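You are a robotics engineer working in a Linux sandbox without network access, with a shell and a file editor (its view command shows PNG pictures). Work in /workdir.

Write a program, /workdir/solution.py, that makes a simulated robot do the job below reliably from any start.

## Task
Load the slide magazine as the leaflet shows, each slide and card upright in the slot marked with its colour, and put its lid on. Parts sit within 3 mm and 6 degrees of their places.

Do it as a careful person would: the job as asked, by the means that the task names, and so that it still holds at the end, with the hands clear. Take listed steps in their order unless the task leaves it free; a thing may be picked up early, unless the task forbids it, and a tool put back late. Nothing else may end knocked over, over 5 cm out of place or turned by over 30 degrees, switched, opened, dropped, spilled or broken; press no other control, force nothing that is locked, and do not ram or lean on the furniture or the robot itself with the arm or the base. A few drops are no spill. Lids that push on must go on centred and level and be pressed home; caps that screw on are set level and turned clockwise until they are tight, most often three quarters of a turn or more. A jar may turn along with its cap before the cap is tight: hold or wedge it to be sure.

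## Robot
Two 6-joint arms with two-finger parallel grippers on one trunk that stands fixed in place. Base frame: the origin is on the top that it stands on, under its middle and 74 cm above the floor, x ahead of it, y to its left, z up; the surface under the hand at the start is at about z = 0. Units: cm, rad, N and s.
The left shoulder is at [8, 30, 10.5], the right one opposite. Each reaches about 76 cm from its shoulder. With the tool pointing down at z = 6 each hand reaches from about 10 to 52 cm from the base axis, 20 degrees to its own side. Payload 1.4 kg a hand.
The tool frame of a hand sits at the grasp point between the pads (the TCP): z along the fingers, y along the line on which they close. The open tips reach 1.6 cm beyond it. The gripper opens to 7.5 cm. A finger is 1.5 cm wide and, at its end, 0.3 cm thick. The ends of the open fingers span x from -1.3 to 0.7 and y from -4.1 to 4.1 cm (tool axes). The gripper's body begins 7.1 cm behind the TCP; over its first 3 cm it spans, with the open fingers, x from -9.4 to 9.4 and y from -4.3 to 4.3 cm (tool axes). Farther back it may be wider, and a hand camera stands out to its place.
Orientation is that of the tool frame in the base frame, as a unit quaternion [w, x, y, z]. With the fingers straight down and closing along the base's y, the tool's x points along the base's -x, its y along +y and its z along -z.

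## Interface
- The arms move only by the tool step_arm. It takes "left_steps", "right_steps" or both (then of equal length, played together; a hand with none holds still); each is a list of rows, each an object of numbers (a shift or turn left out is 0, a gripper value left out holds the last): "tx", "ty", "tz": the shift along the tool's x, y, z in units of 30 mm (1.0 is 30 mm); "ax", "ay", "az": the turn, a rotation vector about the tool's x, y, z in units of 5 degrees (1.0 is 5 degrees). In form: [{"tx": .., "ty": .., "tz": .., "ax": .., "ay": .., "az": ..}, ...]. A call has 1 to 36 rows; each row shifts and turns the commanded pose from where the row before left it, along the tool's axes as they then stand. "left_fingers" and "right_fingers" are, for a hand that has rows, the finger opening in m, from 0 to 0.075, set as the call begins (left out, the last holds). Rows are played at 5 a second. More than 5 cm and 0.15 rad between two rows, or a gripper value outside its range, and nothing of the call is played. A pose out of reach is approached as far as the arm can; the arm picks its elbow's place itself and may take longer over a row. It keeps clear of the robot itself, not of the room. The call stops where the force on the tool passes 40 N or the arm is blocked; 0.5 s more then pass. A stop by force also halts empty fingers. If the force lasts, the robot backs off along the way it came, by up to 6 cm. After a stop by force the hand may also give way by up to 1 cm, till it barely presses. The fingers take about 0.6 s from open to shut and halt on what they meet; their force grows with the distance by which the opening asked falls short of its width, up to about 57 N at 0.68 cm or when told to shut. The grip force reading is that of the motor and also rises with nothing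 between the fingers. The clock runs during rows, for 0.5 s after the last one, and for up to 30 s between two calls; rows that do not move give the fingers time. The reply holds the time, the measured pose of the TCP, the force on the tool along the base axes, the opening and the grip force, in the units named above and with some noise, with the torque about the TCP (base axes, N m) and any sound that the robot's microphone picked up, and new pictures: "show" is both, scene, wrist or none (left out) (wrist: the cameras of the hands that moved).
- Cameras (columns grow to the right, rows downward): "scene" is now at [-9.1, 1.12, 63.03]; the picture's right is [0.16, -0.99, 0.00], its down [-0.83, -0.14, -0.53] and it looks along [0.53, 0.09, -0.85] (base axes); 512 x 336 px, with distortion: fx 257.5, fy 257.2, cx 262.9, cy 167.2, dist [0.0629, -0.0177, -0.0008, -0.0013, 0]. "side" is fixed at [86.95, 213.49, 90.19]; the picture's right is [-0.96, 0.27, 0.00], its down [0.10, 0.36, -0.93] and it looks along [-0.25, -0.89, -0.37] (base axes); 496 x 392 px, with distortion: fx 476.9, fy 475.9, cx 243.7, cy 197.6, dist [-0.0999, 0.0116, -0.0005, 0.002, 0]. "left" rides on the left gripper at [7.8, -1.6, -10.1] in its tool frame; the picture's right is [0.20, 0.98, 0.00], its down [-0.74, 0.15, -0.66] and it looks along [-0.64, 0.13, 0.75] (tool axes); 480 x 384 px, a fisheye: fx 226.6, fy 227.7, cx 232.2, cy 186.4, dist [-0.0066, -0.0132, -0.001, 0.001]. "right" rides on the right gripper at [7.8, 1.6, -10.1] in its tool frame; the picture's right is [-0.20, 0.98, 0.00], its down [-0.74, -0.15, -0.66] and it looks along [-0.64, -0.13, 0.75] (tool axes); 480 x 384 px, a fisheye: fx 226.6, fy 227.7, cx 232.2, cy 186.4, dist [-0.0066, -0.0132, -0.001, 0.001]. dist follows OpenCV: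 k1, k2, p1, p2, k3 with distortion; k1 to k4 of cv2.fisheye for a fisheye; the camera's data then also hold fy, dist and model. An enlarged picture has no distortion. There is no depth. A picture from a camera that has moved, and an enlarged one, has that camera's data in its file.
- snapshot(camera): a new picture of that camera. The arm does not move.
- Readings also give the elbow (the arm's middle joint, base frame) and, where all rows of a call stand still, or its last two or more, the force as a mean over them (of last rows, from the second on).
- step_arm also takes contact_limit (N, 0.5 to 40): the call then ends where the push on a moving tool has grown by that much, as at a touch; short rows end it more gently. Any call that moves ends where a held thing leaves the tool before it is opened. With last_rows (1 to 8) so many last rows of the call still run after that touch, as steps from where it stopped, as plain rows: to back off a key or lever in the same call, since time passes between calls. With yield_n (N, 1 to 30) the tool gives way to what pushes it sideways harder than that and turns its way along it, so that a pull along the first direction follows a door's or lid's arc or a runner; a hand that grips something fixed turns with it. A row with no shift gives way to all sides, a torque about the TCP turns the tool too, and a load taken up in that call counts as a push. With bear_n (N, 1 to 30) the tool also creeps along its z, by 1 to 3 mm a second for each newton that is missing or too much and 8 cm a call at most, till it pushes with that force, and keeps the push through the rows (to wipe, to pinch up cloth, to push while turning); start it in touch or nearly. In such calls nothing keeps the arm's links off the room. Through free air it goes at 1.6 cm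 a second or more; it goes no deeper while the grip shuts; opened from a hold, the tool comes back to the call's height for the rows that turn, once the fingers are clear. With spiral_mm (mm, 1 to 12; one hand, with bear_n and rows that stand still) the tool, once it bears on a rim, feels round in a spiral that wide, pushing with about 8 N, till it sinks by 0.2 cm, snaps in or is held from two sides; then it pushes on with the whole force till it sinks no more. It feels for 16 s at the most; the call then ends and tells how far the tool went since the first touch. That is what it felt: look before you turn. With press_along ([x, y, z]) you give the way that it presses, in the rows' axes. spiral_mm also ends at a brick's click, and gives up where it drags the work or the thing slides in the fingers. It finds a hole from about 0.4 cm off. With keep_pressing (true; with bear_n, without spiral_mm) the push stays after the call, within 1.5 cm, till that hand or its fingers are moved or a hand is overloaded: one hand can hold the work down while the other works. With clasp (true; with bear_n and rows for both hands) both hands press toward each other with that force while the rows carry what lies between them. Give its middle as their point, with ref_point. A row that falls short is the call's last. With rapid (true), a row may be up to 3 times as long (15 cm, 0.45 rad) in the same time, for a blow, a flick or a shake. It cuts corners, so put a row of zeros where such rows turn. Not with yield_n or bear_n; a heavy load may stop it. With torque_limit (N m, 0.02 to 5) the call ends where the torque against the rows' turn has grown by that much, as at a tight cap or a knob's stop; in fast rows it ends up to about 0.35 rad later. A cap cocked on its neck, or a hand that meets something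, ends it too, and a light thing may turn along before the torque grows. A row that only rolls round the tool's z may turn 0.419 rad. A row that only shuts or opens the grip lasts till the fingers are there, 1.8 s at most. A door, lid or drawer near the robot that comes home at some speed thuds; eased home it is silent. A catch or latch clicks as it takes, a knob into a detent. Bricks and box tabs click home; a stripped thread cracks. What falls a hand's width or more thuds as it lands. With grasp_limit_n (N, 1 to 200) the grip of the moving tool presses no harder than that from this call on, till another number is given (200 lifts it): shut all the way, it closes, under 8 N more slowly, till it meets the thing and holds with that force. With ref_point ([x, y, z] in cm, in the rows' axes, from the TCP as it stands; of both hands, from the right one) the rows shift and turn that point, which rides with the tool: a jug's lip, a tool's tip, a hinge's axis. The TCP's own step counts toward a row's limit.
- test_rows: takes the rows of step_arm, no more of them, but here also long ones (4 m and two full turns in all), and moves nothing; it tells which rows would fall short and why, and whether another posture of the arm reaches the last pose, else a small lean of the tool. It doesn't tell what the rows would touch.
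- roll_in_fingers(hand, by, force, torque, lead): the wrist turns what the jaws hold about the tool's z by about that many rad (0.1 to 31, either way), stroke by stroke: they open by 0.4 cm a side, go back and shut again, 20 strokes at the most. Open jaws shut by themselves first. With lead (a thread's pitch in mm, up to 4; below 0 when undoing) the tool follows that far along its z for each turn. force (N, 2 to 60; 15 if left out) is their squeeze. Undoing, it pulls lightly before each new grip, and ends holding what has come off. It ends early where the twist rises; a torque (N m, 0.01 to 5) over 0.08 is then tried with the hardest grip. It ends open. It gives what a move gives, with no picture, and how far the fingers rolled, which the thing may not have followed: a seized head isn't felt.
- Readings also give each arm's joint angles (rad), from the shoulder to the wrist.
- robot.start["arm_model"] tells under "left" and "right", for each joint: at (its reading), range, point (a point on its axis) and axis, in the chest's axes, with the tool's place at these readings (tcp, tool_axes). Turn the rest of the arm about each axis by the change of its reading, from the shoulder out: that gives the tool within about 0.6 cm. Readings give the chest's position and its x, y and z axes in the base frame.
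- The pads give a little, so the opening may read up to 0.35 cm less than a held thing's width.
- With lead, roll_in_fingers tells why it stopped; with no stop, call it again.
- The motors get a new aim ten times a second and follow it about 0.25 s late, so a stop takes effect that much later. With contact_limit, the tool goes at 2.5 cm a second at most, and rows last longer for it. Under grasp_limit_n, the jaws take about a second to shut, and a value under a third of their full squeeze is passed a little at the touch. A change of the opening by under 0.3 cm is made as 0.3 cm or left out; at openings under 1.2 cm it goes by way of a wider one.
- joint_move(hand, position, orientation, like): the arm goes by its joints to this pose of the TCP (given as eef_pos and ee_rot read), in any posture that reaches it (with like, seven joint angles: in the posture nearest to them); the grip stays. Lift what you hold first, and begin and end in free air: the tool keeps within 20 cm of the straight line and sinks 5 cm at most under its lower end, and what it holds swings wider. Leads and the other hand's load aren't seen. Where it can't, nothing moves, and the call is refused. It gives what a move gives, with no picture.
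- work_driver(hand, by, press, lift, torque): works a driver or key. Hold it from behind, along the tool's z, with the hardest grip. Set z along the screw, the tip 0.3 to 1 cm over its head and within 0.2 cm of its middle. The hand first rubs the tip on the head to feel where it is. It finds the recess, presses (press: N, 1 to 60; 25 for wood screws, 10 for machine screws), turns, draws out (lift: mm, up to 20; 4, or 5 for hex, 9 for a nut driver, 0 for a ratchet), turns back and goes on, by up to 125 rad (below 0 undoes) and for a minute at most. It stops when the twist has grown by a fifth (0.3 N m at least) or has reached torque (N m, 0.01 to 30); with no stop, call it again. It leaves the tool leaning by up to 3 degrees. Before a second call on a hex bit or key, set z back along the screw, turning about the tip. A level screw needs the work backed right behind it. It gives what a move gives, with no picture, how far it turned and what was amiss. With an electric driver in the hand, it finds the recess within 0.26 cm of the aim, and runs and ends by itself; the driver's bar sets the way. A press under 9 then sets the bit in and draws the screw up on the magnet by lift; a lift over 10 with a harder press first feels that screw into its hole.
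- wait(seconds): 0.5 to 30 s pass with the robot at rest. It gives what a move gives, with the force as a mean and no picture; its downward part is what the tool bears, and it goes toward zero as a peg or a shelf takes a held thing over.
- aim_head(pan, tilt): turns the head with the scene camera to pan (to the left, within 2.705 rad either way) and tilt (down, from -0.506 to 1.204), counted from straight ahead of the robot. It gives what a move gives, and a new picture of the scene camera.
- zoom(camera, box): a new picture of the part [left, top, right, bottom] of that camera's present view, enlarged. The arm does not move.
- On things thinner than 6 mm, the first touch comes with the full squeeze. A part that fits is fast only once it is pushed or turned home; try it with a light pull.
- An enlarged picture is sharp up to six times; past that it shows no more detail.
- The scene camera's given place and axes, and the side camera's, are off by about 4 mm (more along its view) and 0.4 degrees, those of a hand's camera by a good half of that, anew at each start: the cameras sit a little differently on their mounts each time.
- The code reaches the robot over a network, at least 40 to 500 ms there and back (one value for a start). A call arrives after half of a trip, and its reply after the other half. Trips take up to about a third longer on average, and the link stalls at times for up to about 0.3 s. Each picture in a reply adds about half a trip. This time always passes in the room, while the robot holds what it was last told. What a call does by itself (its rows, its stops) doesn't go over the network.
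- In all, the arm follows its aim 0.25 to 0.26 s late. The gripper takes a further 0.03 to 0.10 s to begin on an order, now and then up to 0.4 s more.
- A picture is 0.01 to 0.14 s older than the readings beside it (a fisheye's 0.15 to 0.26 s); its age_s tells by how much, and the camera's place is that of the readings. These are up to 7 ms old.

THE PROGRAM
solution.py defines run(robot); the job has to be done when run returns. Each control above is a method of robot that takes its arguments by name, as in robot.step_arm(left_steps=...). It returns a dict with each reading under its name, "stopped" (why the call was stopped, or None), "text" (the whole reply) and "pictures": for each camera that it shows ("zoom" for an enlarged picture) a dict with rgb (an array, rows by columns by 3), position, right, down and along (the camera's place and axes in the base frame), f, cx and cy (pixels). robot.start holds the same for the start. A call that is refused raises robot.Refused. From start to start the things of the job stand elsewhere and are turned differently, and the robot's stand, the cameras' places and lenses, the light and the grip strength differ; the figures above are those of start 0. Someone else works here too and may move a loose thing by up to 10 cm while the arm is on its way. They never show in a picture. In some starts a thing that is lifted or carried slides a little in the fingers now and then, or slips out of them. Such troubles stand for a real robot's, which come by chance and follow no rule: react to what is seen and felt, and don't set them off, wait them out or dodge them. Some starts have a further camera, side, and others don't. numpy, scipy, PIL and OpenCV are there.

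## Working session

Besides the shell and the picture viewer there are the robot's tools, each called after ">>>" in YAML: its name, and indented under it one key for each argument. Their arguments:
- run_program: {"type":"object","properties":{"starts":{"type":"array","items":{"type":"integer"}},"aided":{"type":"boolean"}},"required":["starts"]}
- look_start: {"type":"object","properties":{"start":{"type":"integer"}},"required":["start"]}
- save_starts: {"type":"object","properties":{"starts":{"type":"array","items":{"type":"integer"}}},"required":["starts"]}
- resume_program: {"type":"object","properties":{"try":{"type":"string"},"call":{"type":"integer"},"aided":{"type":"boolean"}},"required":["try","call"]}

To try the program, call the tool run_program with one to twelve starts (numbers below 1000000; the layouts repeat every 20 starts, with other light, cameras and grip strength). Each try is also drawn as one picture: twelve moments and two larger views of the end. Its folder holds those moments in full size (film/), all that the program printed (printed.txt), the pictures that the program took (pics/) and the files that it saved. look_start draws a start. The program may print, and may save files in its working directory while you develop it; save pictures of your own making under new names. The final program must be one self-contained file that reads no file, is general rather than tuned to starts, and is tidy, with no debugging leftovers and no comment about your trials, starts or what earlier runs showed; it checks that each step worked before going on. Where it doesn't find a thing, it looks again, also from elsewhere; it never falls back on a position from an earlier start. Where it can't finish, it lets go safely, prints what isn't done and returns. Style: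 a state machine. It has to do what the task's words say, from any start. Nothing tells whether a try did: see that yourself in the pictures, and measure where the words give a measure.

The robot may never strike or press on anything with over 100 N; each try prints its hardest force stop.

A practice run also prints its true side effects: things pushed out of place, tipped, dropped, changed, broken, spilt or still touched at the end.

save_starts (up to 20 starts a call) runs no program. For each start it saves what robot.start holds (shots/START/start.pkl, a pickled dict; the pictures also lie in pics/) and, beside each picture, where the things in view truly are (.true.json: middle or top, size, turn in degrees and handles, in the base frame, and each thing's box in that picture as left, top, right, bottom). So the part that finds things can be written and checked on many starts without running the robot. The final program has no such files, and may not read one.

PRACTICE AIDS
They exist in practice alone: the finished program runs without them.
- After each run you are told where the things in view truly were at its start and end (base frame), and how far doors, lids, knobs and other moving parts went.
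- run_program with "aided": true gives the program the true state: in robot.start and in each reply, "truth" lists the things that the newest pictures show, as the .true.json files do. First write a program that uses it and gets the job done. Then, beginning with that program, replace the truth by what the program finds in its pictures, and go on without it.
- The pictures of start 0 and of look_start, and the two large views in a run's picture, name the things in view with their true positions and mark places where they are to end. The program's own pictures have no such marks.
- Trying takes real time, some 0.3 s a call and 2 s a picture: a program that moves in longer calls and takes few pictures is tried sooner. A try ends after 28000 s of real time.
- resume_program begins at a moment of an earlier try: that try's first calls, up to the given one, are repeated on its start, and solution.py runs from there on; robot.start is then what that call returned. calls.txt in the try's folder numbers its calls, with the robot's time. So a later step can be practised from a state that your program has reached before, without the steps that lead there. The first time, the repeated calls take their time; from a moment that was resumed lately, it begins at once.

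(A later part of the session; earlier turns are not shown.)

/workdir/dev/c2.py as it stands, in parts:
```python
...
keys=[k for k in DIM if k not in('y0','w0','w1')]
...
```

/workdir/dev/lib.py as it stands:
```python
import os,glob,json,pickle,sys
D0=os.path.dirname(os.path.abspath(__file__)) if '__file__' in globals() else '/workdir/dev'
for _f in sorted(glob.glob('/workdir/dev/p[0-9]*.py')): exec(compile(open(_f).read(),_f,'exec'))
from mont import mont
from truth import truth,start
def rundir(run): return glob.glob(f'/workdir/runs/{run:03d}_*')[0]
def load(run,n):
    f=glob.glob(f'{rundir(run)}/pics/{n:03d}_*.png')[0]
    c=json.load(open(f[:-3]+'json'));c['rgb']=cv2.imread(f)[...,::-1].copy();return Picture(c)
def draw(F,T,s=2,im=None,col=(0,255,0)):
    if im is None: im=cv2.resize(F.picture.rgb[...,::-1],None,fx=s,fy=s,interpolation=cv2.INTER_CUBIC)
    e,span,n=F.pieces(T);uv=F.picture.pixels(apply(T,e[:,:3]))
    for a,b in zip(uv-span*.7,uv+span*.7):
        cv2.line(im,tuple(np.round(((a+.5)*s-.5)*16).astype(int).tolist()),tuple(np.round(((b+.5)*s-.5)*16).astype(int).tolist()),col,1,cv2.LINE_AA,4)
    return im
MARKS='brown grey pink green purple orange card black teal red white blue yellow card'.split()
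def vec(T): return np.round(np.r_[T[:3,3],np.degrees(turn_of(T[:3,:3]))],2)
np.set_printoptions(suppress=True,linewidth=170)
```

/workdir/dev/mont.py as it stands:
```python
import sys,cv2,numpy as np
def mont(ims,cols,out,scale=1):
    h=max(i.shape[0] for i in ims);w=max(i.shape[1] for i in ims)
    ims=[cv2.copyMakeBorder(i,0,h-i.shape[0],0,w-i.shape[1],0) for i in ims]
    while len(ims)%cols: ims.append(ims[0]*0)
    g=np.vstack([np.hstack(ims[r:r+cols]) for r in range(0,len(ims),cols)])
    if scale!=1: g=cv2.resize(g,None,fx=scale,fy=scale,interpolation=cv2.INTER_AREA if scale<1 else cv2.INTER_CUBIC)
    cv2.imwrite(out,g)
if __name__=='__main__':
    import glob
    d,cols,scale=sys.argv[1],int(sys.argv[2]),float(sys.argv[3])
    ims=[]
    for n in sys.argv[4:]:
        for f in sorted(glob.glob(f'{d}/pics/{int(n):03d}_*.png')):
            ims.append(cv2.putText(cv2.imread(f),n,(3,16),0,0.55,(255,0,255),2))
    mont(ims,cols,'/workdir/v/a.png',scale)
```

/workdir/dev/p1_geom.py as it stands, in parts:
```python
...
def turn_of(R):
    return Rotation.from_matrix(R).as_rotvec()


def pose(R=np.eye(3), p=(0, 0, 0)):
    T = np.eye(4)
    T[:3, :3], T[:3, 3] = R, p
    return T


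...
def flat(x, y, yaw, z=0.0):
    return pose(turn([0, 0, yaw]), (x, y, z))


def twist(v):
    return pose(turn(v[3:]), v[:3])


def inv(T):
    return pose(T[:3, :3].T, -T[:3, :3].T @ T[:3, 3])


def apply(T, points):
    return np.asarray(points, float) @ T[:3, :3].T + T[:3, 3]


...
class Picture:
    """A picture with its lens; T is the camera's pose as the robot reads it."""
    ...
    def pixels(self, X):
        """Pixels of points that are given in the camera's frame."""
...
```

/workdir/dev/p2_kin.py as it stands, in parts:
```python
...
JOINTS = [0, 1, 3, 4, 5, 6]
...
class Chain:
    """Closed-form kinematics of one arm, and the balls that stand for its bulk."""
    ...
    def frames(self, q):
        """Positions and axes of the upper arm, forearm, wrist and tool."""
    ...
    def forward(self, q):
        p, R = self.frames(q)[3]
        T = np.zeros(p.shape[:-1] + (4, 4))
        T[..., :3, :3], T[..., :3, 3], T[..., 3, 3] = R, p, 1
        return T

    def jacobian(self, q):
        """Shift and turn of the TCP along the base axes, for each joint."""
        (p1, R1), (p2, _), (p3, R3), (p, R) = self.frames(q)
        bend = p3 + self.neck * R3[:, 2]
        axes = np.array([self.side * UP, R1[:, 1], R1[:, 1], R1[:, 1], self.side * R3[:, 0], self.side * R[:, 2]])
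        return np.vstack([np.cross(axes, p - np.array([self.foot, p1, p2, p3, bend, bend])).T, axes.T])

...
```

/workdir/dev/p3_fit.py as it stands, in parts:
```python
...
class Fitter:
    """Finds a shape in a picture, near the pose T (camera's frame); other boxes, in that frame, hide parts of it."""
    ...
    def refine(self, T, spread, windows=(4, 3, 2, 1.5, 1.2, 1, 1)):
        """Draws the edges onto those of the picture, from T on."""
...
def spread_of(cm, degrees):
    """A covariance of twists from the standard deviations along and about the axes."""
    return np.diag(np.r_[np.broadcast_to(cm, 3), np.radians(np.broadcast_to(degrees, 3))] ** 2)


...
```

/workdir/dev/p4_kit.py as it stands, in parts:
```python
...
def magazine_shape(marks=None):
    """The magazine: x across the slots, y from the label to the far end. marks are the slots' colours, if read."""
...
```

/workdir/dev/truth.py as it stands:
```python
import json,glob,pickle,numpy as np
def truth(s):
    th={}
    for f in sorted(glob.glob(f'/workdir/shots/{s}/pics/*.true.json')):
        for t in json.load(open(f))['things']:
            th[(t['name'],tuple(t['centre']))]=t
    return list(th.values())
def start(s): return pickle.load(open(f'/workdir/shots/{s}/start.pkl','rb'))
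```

View /workdir/start0/pics/000_scene.png

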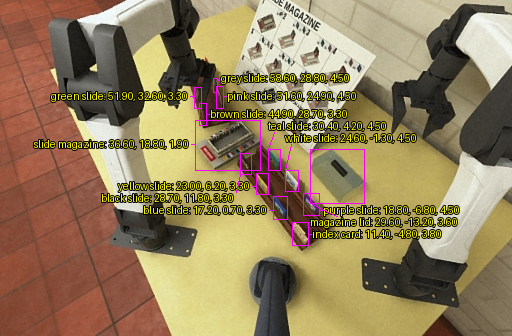

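```bash
cd /workdir; python3 - <<'E'
import cv2,sys
sys.path.insert(0,'dev')
from mont import mont
ims=[cv2.putText(cv2.imread(f'shots/{s}/pics/000_scene.png'),str(s),(3,20),0,0.7,(255,0,255),2) for s in range(19)]
mont(ims[:9],3,'v/a.png');mont(ims[9:],3,'v/b.png')
E
cat shots/0/pics/000_scene.true.json | head -c 2500
```

```text
{"time_s": 0.0, "things": [{"name": "slide magazine", "centre": [36.6, 18.8, 1.9], "size": [10.8, 16.5, 3.8], "yaw": -133.0, "tilt": 0, "foot_top_z": [0.0, 3.8], "box": [195, 120, 260, 170]}, {"name": "index card", "centre": [11.4, -4.8, 3.8], "size": [5.0, 0.3, 5.9], "yaw": -136.0, "tilt": 0, "foot_top_z": [0.8, 6.7], "box": [292, 222, 308, 245]}, {"name": "yellow slide", "centre": [23.0, 6.2, 3.3], "size": [5.0, 0.3, 5.0], "yaw": -136.0, "tilt": 0, "foot_top_z": [0.8, 5.8], "box": [256, 173, 268, 194]}, {"name": "blue slide", "centre": [17.2, 0.7, 3.3], "size": [5.0, 0.3, 5.0], "yaw": -136.0, "tilt": 0, "foot_top_z": [0.8, 5.8], "box": [273, 196, 287, 219]}, {"name": "white slide", "centre": [24.6, -1.3, 4.5], "size": [5.0, 0.3, 5.0], "yaw": -136.0, "tilt": 0, "foot_top_z": [2.0, 7.0], "box": [285, 170, 298, 191]}, {"name": "red slide", "centre": [65.6, 32.6, 4.5], "size": [5.0, 0.3, 5.0], "yaw": -151.0, "tilt": 0, "foot_top_z": [2.0, 7.0]}, {"name": "teal slide", "centre": [30.4, 4.2, 4.5], "size": [5.0, 0.3, 5.0], "yaw": -136.0, "tilt": 0, "foot_top_z": [2.0, 7.0], "box": [268, 149, 280, 170]}, {"name": "black slide", "centre": [28.7, 11.8, 3.3], "size": [5.0, 0.3, 5.0], "yaw": -136.0, "tilt": 0, "foot_top_z": [0.8, 5.8], "box": [240, 153, 251, 174]}, {"name": "index card", "centre": [58.9, 36.5, 3.8], "size": [5.0, 0.3, 5.9], "yaw": -151.0, "tilt": 0, "foot_top_z": [0.8, 6.7]}, {"name": "orange slide", "centre": [65.9, 40.3, 3.3], "size":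 [5.0, 0.3, 5.0], "yaw": -151.0, "tilt": 0, "foot_top_z": [0.8, 5.8]}, {"name": "purple slide", "centre": [18.8, -6.8, 4.5], "size": [5.0, 0.3, 5.0], "yaw": -136.0, "tilt": 0, "foot_top_z": [2.0, 7.0], "box": [303, 193, 319, 215]}, {"name": "green slide", "centre": [51.9, 32.6, 3.3], "size": [5.0, 0.3, 5.0], "yaw": -151.0, "tilt": 0, "foot_top_z": [0.8, 5.8], "box": [194, 87, 201, 108]}, {"name": "pink slide", "centre": [51.6, 24.9, 4.5], "size": [5.0, 0.3, 5.0], "yaw": -151.0, "tilt": 0, "foot_top_z": [2.0, 7.0], "box": [216, 86, 223, 108]}, {"name": "grey slide", "centre": [58.6, 28.8, 4.5], "size": [5.0, 0.3, 5.0], "yaw": -151.0, "tilt": 0, "foot_top_z": [2.0, 7.0], "box": [213, 78, 217, 92]}, {"name": "brown slide", "centre": [44.9, 28.7, 3.3], "size": [5.0, 0.3, 5.0], "yaw": -151.0, "tilt": 0, "foot_top_z": [0.8, 5.8], "box": [199, 103, 206, 125]}, {"name": "magazine lid", "centre": [29.6, -13.2, 3.6], "size": [6.6, 12.7, 7.2], "yaw": 132.0, "tilt": 0, "foot_top_z": [0.0, 7.2], "box": [310, 149, 364, 203]}]}
```

View /workdir/v/a.png

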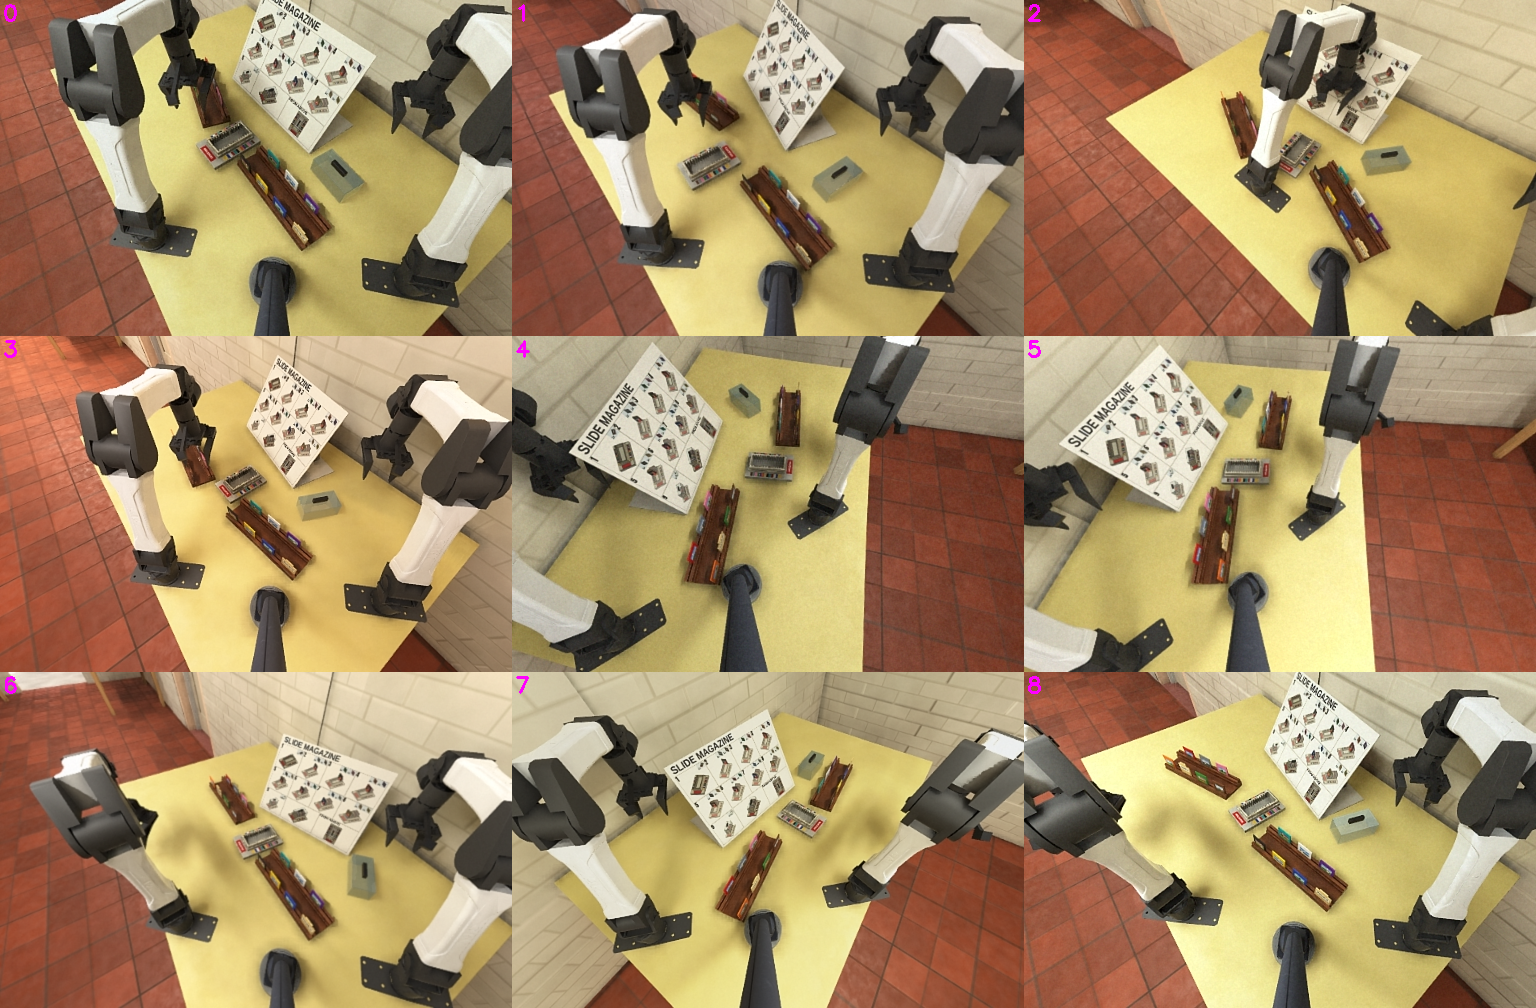

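View /workdir/v/b.png

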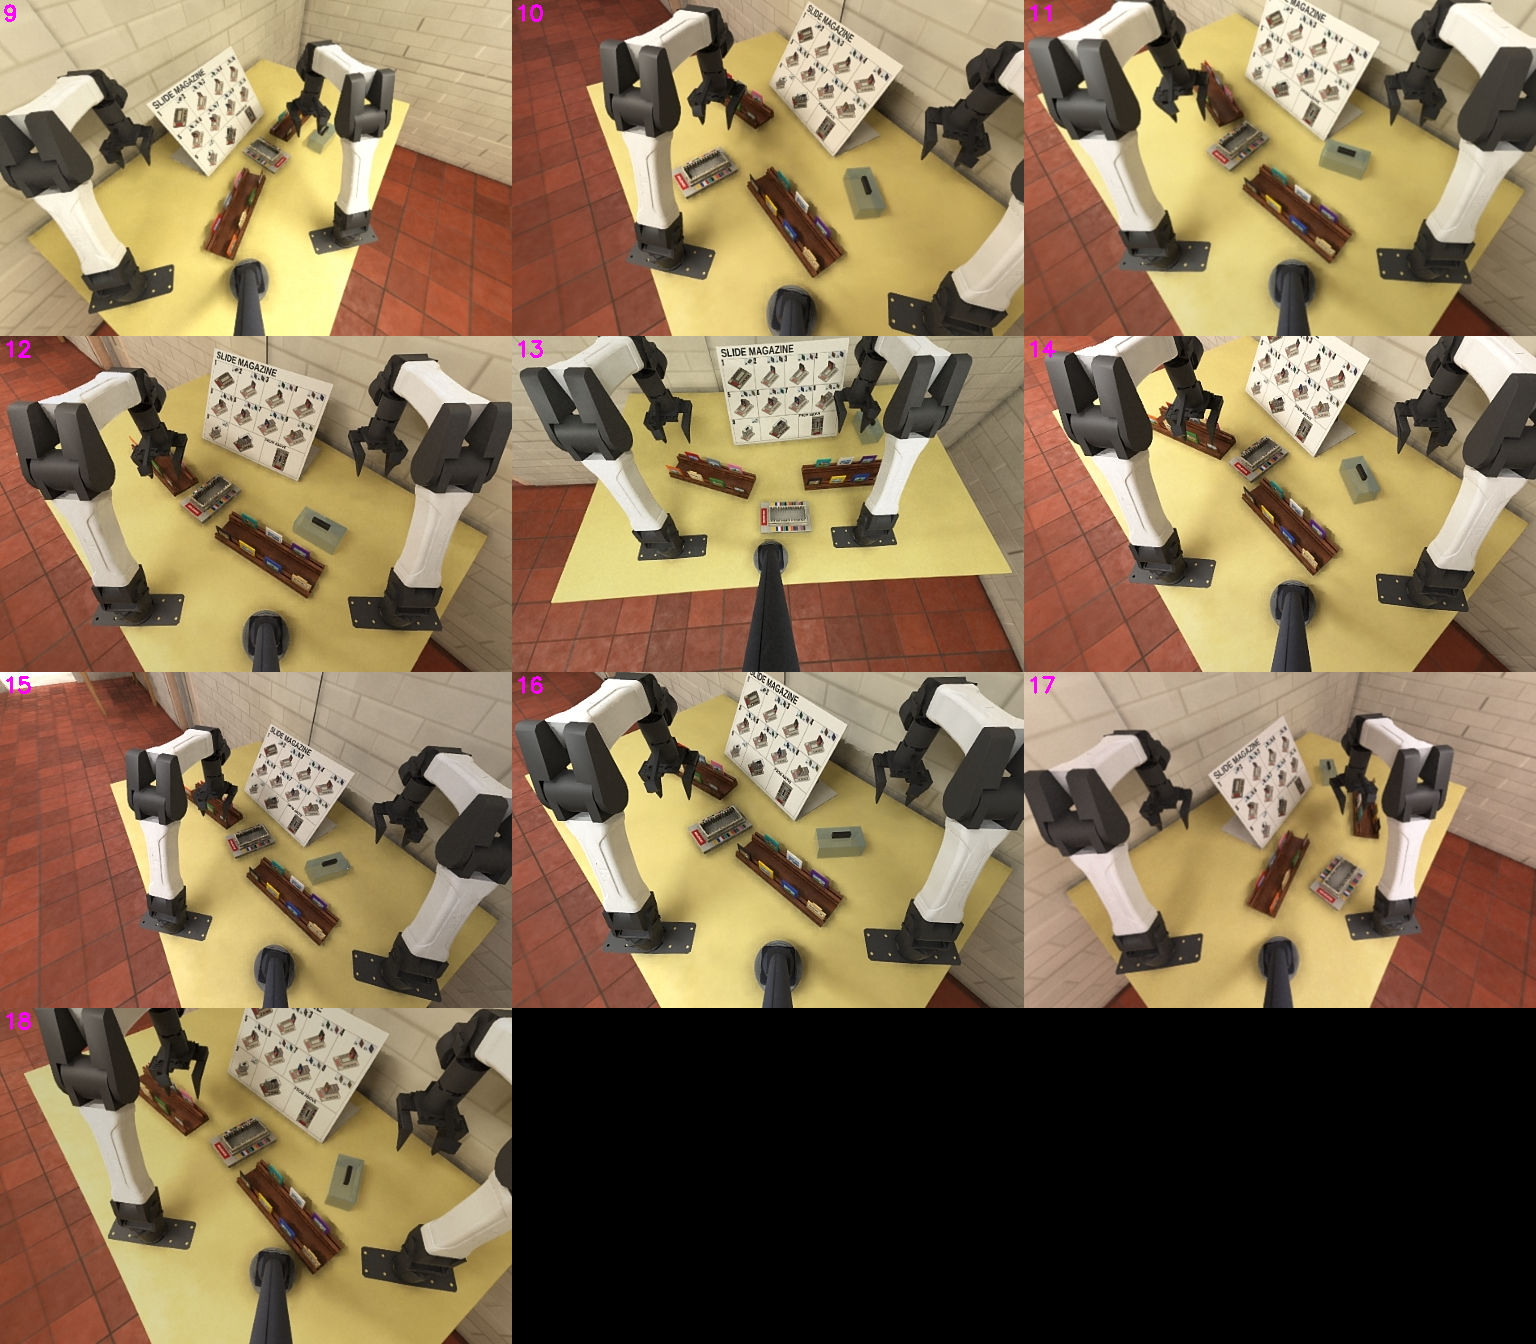

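```bash
cd /workdir/dev; cat c1.py; echo ------; cat c2.py | head -50; python3 - <<'E'
import pickle
from lib import *
c=pickle.load(open('cal.pkl','rb'))
print(len(c),c[0][3].keys(),c[0][3]['r'].keys(), c[0][3]['pic'].keys())
print(c[0][3]['r']['text'])
E
```

```text
from lib import *
S=magazine_shape(MARKS);out=[]
for s in (0,7):
    h,M,log=pickle.load(open(f'../runs/005_start{s}/log.pkl','rb'))
    print(h,'real/call',np.mean([l['real'] for l in log]),'rows',np.mean([l['rows'] for l in log]),'pic',np.mean([l['pt'] for l in log[1:]]))
    for i,l in enumerate(log[1:]):
        p=Picture(l['pic']);T0=inv(p.T)@M;F=Fitter(p,S,T0)
        m=F.find(carried(spread_of(.6,2.5),shift(0,0,-8)))
        q=np.array(l['r'][h+'_joint angles'])[JOINTS]
        if i<16:print(i,round(p.f[0]),round(m.score,2),round(m.colour,2),round(m.count),vec(inv(T0)@m.T),np.round(l['cmd']-q,3),l['r'].get(h+'_mean force'),l['r'][h+'_wrist_torque'])
        out.append((s,h,M,l,m))
pickle.dump([(s,h,M,l,m.T,m.score) for s,h,M,l,m in out],open('cal.pkl','wb'))
------
from lib import *
data=pickle.load(open('cal.pkl','rb'))
items=[(Picture(l['pic']),T) for s,h,M,l,T,sc in data[:14]+data[38:52]]
items+=[(load(*k),T) for k,T in pickle.load(open('magT.pkl','rb')).items()]
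keys=[k for k in DIM if k not in('y0','w0','w1')]
def edges(v):
    DIM.update(zip(keys,v));return magazine_shape(MARKS)
v=np.array([DIM[k] for k in keys])
for it,win0 in enumerate((2.5,2,2,1.5,1.5,1.2,1,1)):
    S=edges(v);E0=S.edges.copy();dE=[]
    for i in range(len(v)):
        w=v.copy();w[i]+=1e-4;dE.append((edges(w).edges[:,:3]-E0[:,:3])/1e-4)
    dE=np.array(dE);S=edges(v)
    S.edges=np.c_[E0,np.arange(len(E0))]
    H=np.eye(len(v))*10;b=np.zeros(len(v));new=[];sc=[]
    for p,T in items:
        win=win0*max(1,p.f[0]/np.linalg.norm(T[:3,3])/30)
        F=Fitter(p,S,T);m=F.refine(T,spread_of(1,5),(win,win));T=m.T;new.append((p,T));sc.append(m.score)
        e,span,n=F.pieces(T);d,pw,wt,J=F.offsets(T,win)
        idx=e[:,13].astype(int)
        Jp=np.einsum('nj,knj->nk',J[:,:3],dE[:,idx])
        w=pw/(1+(d/win)**2)**2
        A=J.T@(J*w[:,None]);B=J.T@(Jp*w[:,None])
        H+=Jp.T@(Jp*w[:,None])-B.T@np.linalg.solve(A,B);b+=Jp.T@(w*d)-B.T@np.linalg.solve(A,J.T@(w*d))
    v=v+np.linalg.solve(H,b);items=new
    print(round(np.mean(sc),3),' '.join(f'{k}={x:.3f}' for k,x in zip(keys,v)))
S=edges(v)
ims=[draw(Fitter(p,S,T),T) for p,T in (items[32],items[35])]
mont(ims,2,'../v/a.png',0.75)
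76 dict_keys(['cmd', 'rows', 'real', 'r', 'pic', 'pt']) dict_keys(['stopped', 'text', 'clock', 'left_eef_pos', 'left_ee_rot', 'left_ft_force', 'left_mean force', 'left_wrist_torque', 'left_opening', 'left_gripper_force', 'left_joint angles', 'left_elbow', 'right_eef_pos', 'right_ee_rot', 'right_ft_force', 'right_mean force', 'right_wrist_torque', 'right_opening', 'right_gripper_force', 'right_joint angles', 'right_elbow', "left joints allow a turn about the tool's z of", 'chest position', 'chest axes', 'head pan, tilt']) dict_keys(['position', 'right', 'down', 'along', 'f', 'cx', 'cy', 'age_s', 'rgb'])
clock: 5.7
left_eef_pos: [33.75, 21.18, 13.46]
left_ee_rot: [0.308, -0.387, 0.856, 0.15]
left_ft_force: [2.4, -1.6, 1.2]
left_mean force: [1.83, -1.37, 1.05]
left_wrist_torque: [-0.02, 0.09, -0.02]
left_opening: 7.5
left_gripper_force: 0.0
left_joint angles: [0.56, -0.026, 0.0, 1.857, 1.199, 2.262, 1.368]
left_elbow: [7.11, 29.29, 36.92]
right_eef_pos: [39.88, -29.45, 12.47]
right_ee_rot: [-0.004, 0.004, 1.0, 0.004]
right_ft_force: [-0.2, -0.3, 0.2]
right_mean force: [-0.42, -0.08, -0.12]
right_wrist_torque: [0.0, 0.02, -0.02]
right_opening: 7.5
right_gripper_force: 0.0
right_joint angles: [0.01, 0.443, 0.0, 1.283, 1.422, 1.56, 0.016]
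right_elbow: [19.32, -29.89, 34.31]
left joints allow a turn about the tool's z of: [3.665, -0.524]
chest position: [0.01, 0.01, 10.5]
chest axes: [[1.0, 0.0, 0.0], [0.0, 1.0, 0.0], [0.0, 0.0, 1.0]]
head pan, tilt: [0.162, 1.007]
```

```bash
cd /workdir/dev; sed -i 's/^DIM=dict(.*/DIM=dict(xi=3.572,xo=5.083,w=0.351,lx=2.993,l0=-5.995,l1=-7.908,gx=3.376,g0=-5.623,g1=7.185,gz=2.452,wx=2.95,wz=3.548,rx=2.75,rz=3.809,tx=2.034,tz=3.628,w0=-5.19,w1=6.77,tw=0.22,tb=3.303,y0=FIRST_SLOT)/' p4_kit.py
cat > c3.py <<'E'
from lib import *
S=magazine_shape(MARKS)
data=pickle.load(open('cal.pkl','rb'));out=[]
for s,h,M,l,T,sc in data:
    p=Picture(l['pic']);m=Fitter(p,S,T).refine(T,spread_of(1,5),(2,1.5,1,1,1))
    out.append((s,h,M,l,m.T,m.score,m.spread))
pickle.dump(out,open('cal2.pkl','wb'))
print(np.round([o[5] for o in out],2)); print(np.sqrt(np.diag(out[3][6]))*[1,1,1,57,57,57])
E
python3 c3.py
cat > c4.py <<'E'
from lib import *
data=pickle.load(open('cal2.pkl','rb'))
for s0 in (0,7):
    D=[d for d in data if d[0]==s0];h=D[0][1];M=D[0][2];C=Chain(start(s0),h)
    q=np.array([np.array(d[3]['r'][h+'_joint angles'])[JOINTS] for d in D]);cmd=np.array([d[3]['cmd'] for d in D])
    lag=cmd-q
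    prev=np.vstack([cmd[:1]*0,cmd[:-1]]);dirs=np.zeros_like(q)
    for i in range(len(q)):
        mv=cmd[i]-prev[i];dirs[i]=np.where(np.abs(mv)>0.02,np.sign(mv),dirs[i-1])
    fr=C.frames(q);p1,p2,p3,pt=[f[0] for f in fr]
    r=lambda p:np.hypot(*(p-C.foot)[:,:2].T)
    hand=(pt+p3)/2
    t2=(0.6*(r(p2)-r(p1))/2+1.5*((r(p2)+r(p3))/2-r(p1))+1.2*(r(hand)-r(p1)))/100
    t3=(1.5*((r(p2)+r(p3))/2-r(p2))+1.2*(r(hand)-r(p2)))/100
    t4=1.2*(r(hand)-r(p3))/100
    def res(x,use):
        dq=np.tile(x[:6],(len(q),1))
        if 'b' in use: dq=dq+x[15:21]*dirs
        if 's' in use: dq[:,1]+=x[21]*t2;dq[:,2]+=x[22]*t3;dq[:,3]+=x[23]*t4
        if 'g' in use: dq=dq+x[24:30]*(q-q.mean(0))
        Mx=M@flat(*x[12:15]);out=[]
        for i,d in enumerate(D):
            cam=C.forward(q[i]+dq[i])@C.camera@twist(x[6:12])
            E=inv(inv(cam)@Mx)@d[4]
            out.append(np.r_[E[:3,3],turn_of(E[:3,:3])*15])
        return np.array(out)
    for use in ('','b','s','bs','bsg'):
        pri=np.r_[[.04]*6,[.25]*3,[.005]*3,.04,.04,.005,[.01]*6,[.05]*3,[.02]*6]
        f=lambda x:np.r_[res(x,use).ravel()/0.05,x/pri]
        x=least_squares(f,np.zeros(30),loss='soft_l1').x;R=res(x,use)
        print(s0,use,'rms',np.round(R[:14].std(0),3),np.round(R[14:].std(0),3));print('   dq',np.round(np.degrees(x[:6]),2),'cam',np.round(x[6:9],2),np.round(np.degrees(x[9:12]),2),'b',np.round(np.degrees(x[15:21]),2),'s',np.round(x[21:24],3),'g',np.round(x[24:],3))
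E
python3 c4.py
```

```text
[0.82 0.8  0.8  0.81 0.8  0.84 0.85 0.79 0.8  0.83 0.79 0.83 0.78 0.83 0.84 0.83 0.84 0.82 0.82 0.81 0.82 0.82 0.81 0.8  0.81 0.83 0.83 0.83 0.84 0.81 0.81 0.82 0.82
 0.82 0.82 0.82 0.82 0.82 0.79 0.79 0.79 0.8  0.77 0.78 0.75 0.78 0.8  0.78 0.78 0.83 0.8  0.78 0.79 0.76 0.77 0.78 0.79 0.77 0.77 0.78 0.79 0.76 0.76 0.79 0.78 0.77
 0.78 0.8  0.81 0.8  0.8  0.78 0.79 0.79 0.8  0.8 ]
[0.01354476 0.01122351 0.02007324 0.14969126 0.14331782 0.07793467]
0  rms [0.058 0.069 0.081 0.04  0.047 0.045] [0.056 0.039 0.025 0.019 0.022 0.026]
   dq [ 1.38 -0.95  1.55 -3.76  0.28  0.08] cam [0.08 0.48 0.39] [0.28 0.15 0.08] b [0. 0. 0. 0. 0. 0.] s [0. 0. 0.] g [0. 0. 0. 0. 0. 0.]
0 b rms [0.044 0.069 0.061 0.042 0.037 0.027] [0.037 0.028 0.024 0.015 0.011 0.017]
   dq [ 1.44 -0.56  1.16 -3.62  0.19  0.09] cam [0.17 0.54 0.41] [ 0.24  0.03 -0.04] b [-0.14 -0.    0.   -0.04 -0.11  0.01] s [0. 0. 0.] g [0. 0. 0. 0. 0. 0.]
0 s rms [0.06  0.074 0.034 0.081 0.054 0.044] [0.052 0.036 0.025 0.018 0.022 0.026]
   dq [ 1.01 -4.24  4.5  -4.75  0.29  0.06] cam [0.04 0.74 0.24] [0.28 0.17 0.11] b [ 0. -0.  0. -0. -0.  0.] s [ 0.049 -0.02   0.042] g [0. 0. 0. 0. 0. 0.]
0 bs rms [0.047 0.079 0.037 0.063 0.044 0.028] [0.037 0.028 0.025 0.015 0.011 0.017]
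   dq [ 1.11 -3.15  3.43 -4.33  0.17  0.07] cam [0.12 0.7  0.31] [ 0.22  0.04 -0.01] b [-0.12 -0.01 -0.01 -0.04 -0.11  0.  ] s [ 0.036 -0.014  0.048] g [0. 0. 0. 0. 0. 0.]
0 bsg rms [0.04  0.078 0.04  0.061 0.029 0.032] [0.039 0.03  0.026 0.015 0.012 0.017]
   dq [ 0.94 -2.29  3.39 -3.99  0.02 -0.09] cam [0.12 0.55 0.43] [ 0.08  0.02 -0.03] b [-0.13 -0.02 -0.01 -0.03 -0.08 -0.01] s [ 0.001 -0.008  0.017] g [ 0.006  0.013 -0.019 -0.023 -0.009  0.002]
7  rms [0.085 0.064 0.04  0.044 0.042 0.037] [0.056 0.06  0.032 0.023 0.026 0.028]
   dq [ 1.11 -0.31  0.69 -1.17  1.89 -1.7 ] cam [-0.17  0.13  0.01] [0.54 0.15 0.17] b [0. 0. 0. 0. 0. 0.] s [0. 0. 0.] g [0. 0. 0. 0. 0. 0.]
7 b rms [0.037 0.048 0.039 0.05  0.041 0.015] [0.034 0.031 0.026 0.021 0.02  0.018]
   dq [ 1.01 -0.42  1.07 -1.32  1.79 -1.4 ] cam [-0.09  0.24 -0.01] [0.39 0.22 0.19] b [-0.17 -0.03 -0.04 -0.05 -0.07 -0.01] s [0. 0. 0.] g [0. 0. 0. 0. 0. 0.]
7 s rms [0.081 0.052 0.032 0.029 0.038 0.036] [0.059 0.054 0.031 0.022 0.027 0.028]
   dq [ 1.16 -0.56  0.48 -0.84  1.71 -1.48] cam [-0.16 -0.01  0.15] [0.34 0.07 0.09] b [-0. -0.  0.  0. -0. -0.] s [ 0.006 -0.004  0.111] g [0. 0. 0. 0. 0. 0.]
7 bs rms [0.035 0.032 0.031 0.032 0.04  0.013] [0.033 0.026 0.025 0.02  0.02  0.015]
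   dq [ 1.06 -0.57  0.9  -1.04  1.67 -1.25] cam [-0.11  0.13  0.1 ] [0.26 0.15 0.15] b [-0.17 -0.04 -0.04 -0.05 -0.07 -0.04] s [ 0.005 -0.007  0.102] g [0. 0. 0. 0. 0. 0.]
7 bsg rms [0.032 0.026 0.03  0.023 0.039 0.015] [0.033 0.027 0.026 0.019 0.02  0.014]
   dq [ 1.05 -1.07  0.94 -0.96  1.53 -1.29] cam [-0.05  0.05  0.17] [0.12 0.12 0.1 ] b [-0.18 -0.03 -0.04 -0.05 -0.07 -0.06] s [ 0.014 -0.006  0.057] g [ 0.01  -0.008 -0.005 -0.009  0.     0.002]
```

```bash
cd /workdir/dev; cat > c5.py <<'E'
from lib import *
data=pickle.load(open('cal2.pkl','rb'))
for s0 in (0,7):
    D=[d for d in data if d[0]==s0];h=D[0][1];C=Chain(start(s0),h)
    q=np.array([np.array(d[3]['r'][h+'_joint angles'])[JOINTS] for d in D]);cmd=np.array([d[3]['cmd'] for d in D])
    tau=[]
    for i,d in enumerate(D):
        r=d[3]['r'];J=C.jacobian(q[i]);w=np.r_[np.array(r[h+'_mean force'])/100,r[h+'_wrist_torque']];tau.append(J.T@w)
        Tr=pose(Rotation.from_quat(np.roll(r[h+'_ee_rot'],-1)).as_matrix(),r[h+'_eef_pos'])
        if s0==0 or i<14:print(i,np.round((cmd[i]-cmd[i-1])*1000).astype(int),np.round((cmd[i]-q[i])*1000).astype(int),np.round(tau[-1],2))
    tau=np.array(tau);lag=cmd-q
    for j in range(6):
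        k=np.polyfit(lag[:,j],tau[:,j],1);print(j,np.round(k,2),'res rad',np.round(((tau[:,j]-np.polyval(k,lag[:,j]))/k[0]).std(),4))
E
python3 c5.py
```

```text
0 [ 288 -261  309 -134  609  177] [  9 -16  11  -9  22  13] [ 0.24 -0.14 -0.75 -0.47 -0.04  0.05]
1 [-262  195 -211  147 -536  227] [ -6  15 -19   9 -17   8] [ 0.02  0.51  1.28  0.76  0.08 -0.15]
2 [209  76 -98  26 340 -17] [  5  16 -17  10  18   3] [-0.4   0.48  1.27  0.82  0.04 -0.15]
3 [-137  145 -219   -2 -364 -425] [ -6  20 -21  -8 -16  -7] [ 0.1   0.48  1.31  1.02  0.02 -0.15]
4 [   8  -86  113  -95   45 -191] [  0 -23  15 -14  14 -11] [ 0.06 -0.33 -1.21 -0.92 -0.13  0.16]
5 [ 198 -390  519 -291  474  143] [  6 -20  20 -22  22   8] [ 0.12 -0.23 -0.88 -0.55 -0.    0.05]
6 [-103   15  -31   80 -111   38] [ -8  -8  -6   7 -16   5] [ 0.07  0.25  0.14 -0.09 -0.07  0.01]
7 [ 146  226 -172  341  295  630] [  6  18 -21  15  19  14] [-0.59  0.23  0.97  0.58 -0.05 -0.1 ]
8 [-107  -55  -39 -255 -275 -545] [ -4 -22 -15 -15 -14 -10] [ 0.14  0.49  0.47  0.06 -0.15  0.02]
9 [-272  127 -110  130 -496  -97] [ -4  16 -19  10 -12 -10] [ 0.15  0.38  1.2   0.79  0.01 -0.08]
10 [  91  163 -231  118   76  492] [  3  15 -14   8  13  11] [-0.19  0.54  1.36  0.96  0.13 -0.2 ]
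11 [ 213 -175  287 -409  432 -548] [  7 -25  19 -19  19 -12] [ 0.24 -0.34 -1.2  -0.89 -0.06  0.15]
12 [ 133   62 -111  412  274  584] [  5  17 -19  12  23  10] [-0.65  0.35  1.1   0.7  -0.09 -0.17]
13 [-406  -41   -7  -70 -765 -469] [ -4 -22  -1 -11 -14  -9] [ 0.11  0.11 -0.38 -0.43 -0.03  0.12]
14 [40  0  0  0  0  0] [  2 -18  -3  -9 -13  -7] [-0.12  0.04 -0.54 -0.52  0.08  0.09]
15 [30  0  0  0  0  0] [  6 -18  -3  -9  -7  -6] [-0.11 -0.02 -0.34 -0.33  0.11  0.07]
16 [-40   0   0   0   0   0] [ -2 -13  -3  -4  -7  -7] [ 0.06  0.02 -0.5  -0.48 -0.03  0.11]
17 [-30   0   0   0   0   0] [ -4 -15  -1  -4  -7  -9] [ 0.09 -0.11 -0.48 -0.37 -0.04  0.08]
18 [ 0 28  0  0  0  0] [-4 13  0 -6 -7 -9] [ 0.07 -0.19 -0.15  0.01 -0.05  0.04]
19 [ 0 21  0  0  0  0] [-4 15  0 -6 -7 -7] [ 0.21 -0.09  0.23  0.31 -0.07 -0.04]
20 [  0 -28   0   0   0   0] [ -3 -11   0  -4  -7  -7] [ 0.12  0.15  0.03 -0.06 -0.03  0.04]
21 [  0 -21   0   0   0   0] [ -3 -24  -1  -4  -7  -7] [ 0.17  0.23 -0.18 -0.36 -0.03  0.03]
22 [ 0  0 28  0  0  0] [ -3 -18   9  -2  -7  -6] [-0.02 -0.29 -1.11 -0.79 -0.07  0.22]
23 [ 0  0 21  0  0  0] [ -3 -18   6  -4  -7  -6] [ 0.09 -0.21 -0.94 -0.68 -0.06  0.07]
24 [  0   0 -28   0   0   0] [ -1 -18 -17  -4  -7  -6] [ 0.12  0.51  0.35 -0.09 -0.03  0.03]
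25 [  0   0 -21   0   0   0] [ -1 -17 -24  -2  -7  -6] [0.02 0.57 0.53 0.06 0.08 0.  ]
26 [ 0  0  0 40  0  0] [ -1 -17 -15   8  -7  -6] [ 0.21  0.51  0.55  0.06 -0.04  0.01]
27 [ 0  0  0 30  0  0] [ -1 -17 -14  10  -7  -6] [0.08 0.53 0.55 0.08 0.04 0.02]
28 [  0   0   0 -40   0   0] [ -3 -17  -8 -16  -7  -6] [ 0.07  0.51  0.61  0.22  0.05 -0.06]
29 [  0   0   0 -30   0   0] [ -3 -17  -8 -15  -7  -6] [-0.02  0.38  0.31  0.01  0.09 -0.06]
30 [ 0  0  0  0 40  0] [ -1 -17  -8 -13  15  -6] [ 0.06  0.36  0.39  0.1  -0.07  0.03]
31 [ 0  0  0  0 30  0] [ -3 -17  -8  -8  14  -6] [ 0.12  0.16  0.05 -0.07 -0.12  0.01]
32 [  0   0   0   0 -40   0] [ -3 -17  -7  -9 -14  -6] [ 0.01  0.37  0.28 -0.01  0.05 -0.01]
33 [  0   0   0   0 -30   0] [ -1 -17  -7  -9 -11  -6] [ 0.05  0.32  0.19 -0.06  0.01  0.04]
34 [ 0  0  0  0  0 40] [ -1 -17  -7  -8 -11  14] [ 0.05  0.28  0.15 -0.09  0.03 -0.01]
35 [ 0  0  0  0  0 30] [ -1 -15  -7  -8 -11  10] [-0.    0.18  0.03 -0.09  0.06  0.02]
36 [  0   0   0   0   0 -40] [ -1 -15  -5  -8  -9 -14] [-0.06  0.25  0.11 -0.09  0.05  0.06]
37 [  0   0   0   0   0 -30] [ -3 -15  -5  -8  -9 -14] [ 0.03  0.25  0.11 -0.07 -0.02  0.03]
0 [-20.     0.01] res rad 0.0088
1 [4.84 0.24] res rad 0.0551
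2 [-59.4   -0.21] res rad 0.0052
3 [31.58  0.12] res rad 0.0126
4 [-1.48 -0.01] res rad 0.0441
5 [-5.55 -0.01] res rad 0.0145
0 [ 134 -460  654 -766  275 -742] [  6 -14  13 -13  12   7] [ 0.17 -0.15 -0.82 -0.5  -0.08  0.01]
1 [-336  452 -574  719 -583  -18] [ -5  15 -19   9  -8  -7] [ 0.23  0.34  1.03  0.64 -0.04 -0.  ]
2 [ 117  191 -221  -31   73  163] [  2  18 -10 -15  10  11] [-0.01  0.44  1.19  0.87  0.05 -0.13]
3 [ 28  34 -52  32  78 346] [  5  20 -22  12  10  13] [-0.11  0.56  1.35  0.97  0.06 -0.18]
4 [ 196 -264  310   82  548  494] [  9 -18  15  10  19  16] [ 0.12 -0.22 -0.94 -0.68  0.06  0.15]
5 [-245  196 -251  -35 -635 -486] [ -6  16 -17  -7  -9  -9] [ 0.13  0.47  1.17  0.82  0.04 -0.08]
6 [ 259 -142  218   45  668  529] [  4 -25  19   5  15   6] [ 0.36 -0.15 -0.89 -0.69 -0.01  0.13]
7 [-117  -82   64 -177 -252 -351] [ -5 -20  14 -13 -14 -14] [ 0.45 -0.32 -0.96 -0.65 -0.08  0.14]
8 [ 133 -179  285 -576  158 -592] [  6 -21  19 -19  14 -15] [ 0.22 -0.23 -0.96 -0.63 -0.1   0.11]
9 [ -37  312 -411  770  -63  979] [ -6  13 -12   3 -11  11] [-0.22  0.4   1.14  0.76 -0.05 -0.17]
10 [ -67   82 -156    7 -155 -106] [ -5  14 -19   5 -13 -16] [-0.26  0.34  1.08  0.79  0.04 -0.09]
11 [ -48 -416  519 -534  -67 -923] [-10 -17  16 -19 -16 -15] [ 0.35 -0.19 -0.92 -0.65 -0.11  0.11]
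12 [-155  276 -340  405 -211  478] [ -7  15 -21  10  -7   9] [ 0.02  0.47  1.22  0.78  0.09 -0.14]
13 [137   1 -46  60 166 229] [  5  16 -28  18  12   8] [-0.17  0.48  1.12  0.68  0.02 -0.13]
0 [-4.63  0.03] res rad 0.0339
1 [8.99 0.31] res rad 0.0265
2 [-55.5  -0.1] res rad 0.0055
3 [24.93  0.16] res rad 0.0195
4 [ 0.09 -0.02] res rad 0.5797
5 [-4.36 -0.02] res rad 0.0214
```

```bash
cd /workdir/dev; cat > f1.py <<'E'
from lib import *
ims=[]
for s,h in ((8,'left'),(8,'right')):
    st=start(s);C=Chain(st,h);p=Picture(st['pictures'][h])
    im=cv2.resize(p.rgb[...,::-1],None,fx=4,fy=4,interpolation=cv2.INTER_CUBIC)
    im=(255*(im/255.)**0.6).astype(np.uint8)
    P=np.array([(x,y,z) for y in(-3.75,3.75) for x,z in((-.6,1.6),(.6,1.6),(0,0),(.7,-2),(.7,-4))])
    for u in p.pixels(apply(inv(C.camera),P)): cv2.circle(im,tuple(((u+.5)*4-.5).round().astype(int).tolist()),2,(0,0,255),-1)
    ims.append(im[650:1400,200:1700])
mont(ims,1,'../v/a.png')
print(np.round(C.limits,2),C.kink,C.upper,C.fore,C.neck)
E
python3 f1.py
```

```text
[[-2.58  3.02]
 [-1.54  2.06]
 [ 0.03  3.05]
 [-1.54  1.54]
 [ 0.03  3.11]
 [-2.06  2.06]] -0.24064322378810887 26.40071400549614 25.225171951842064 7.406429099867283
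```

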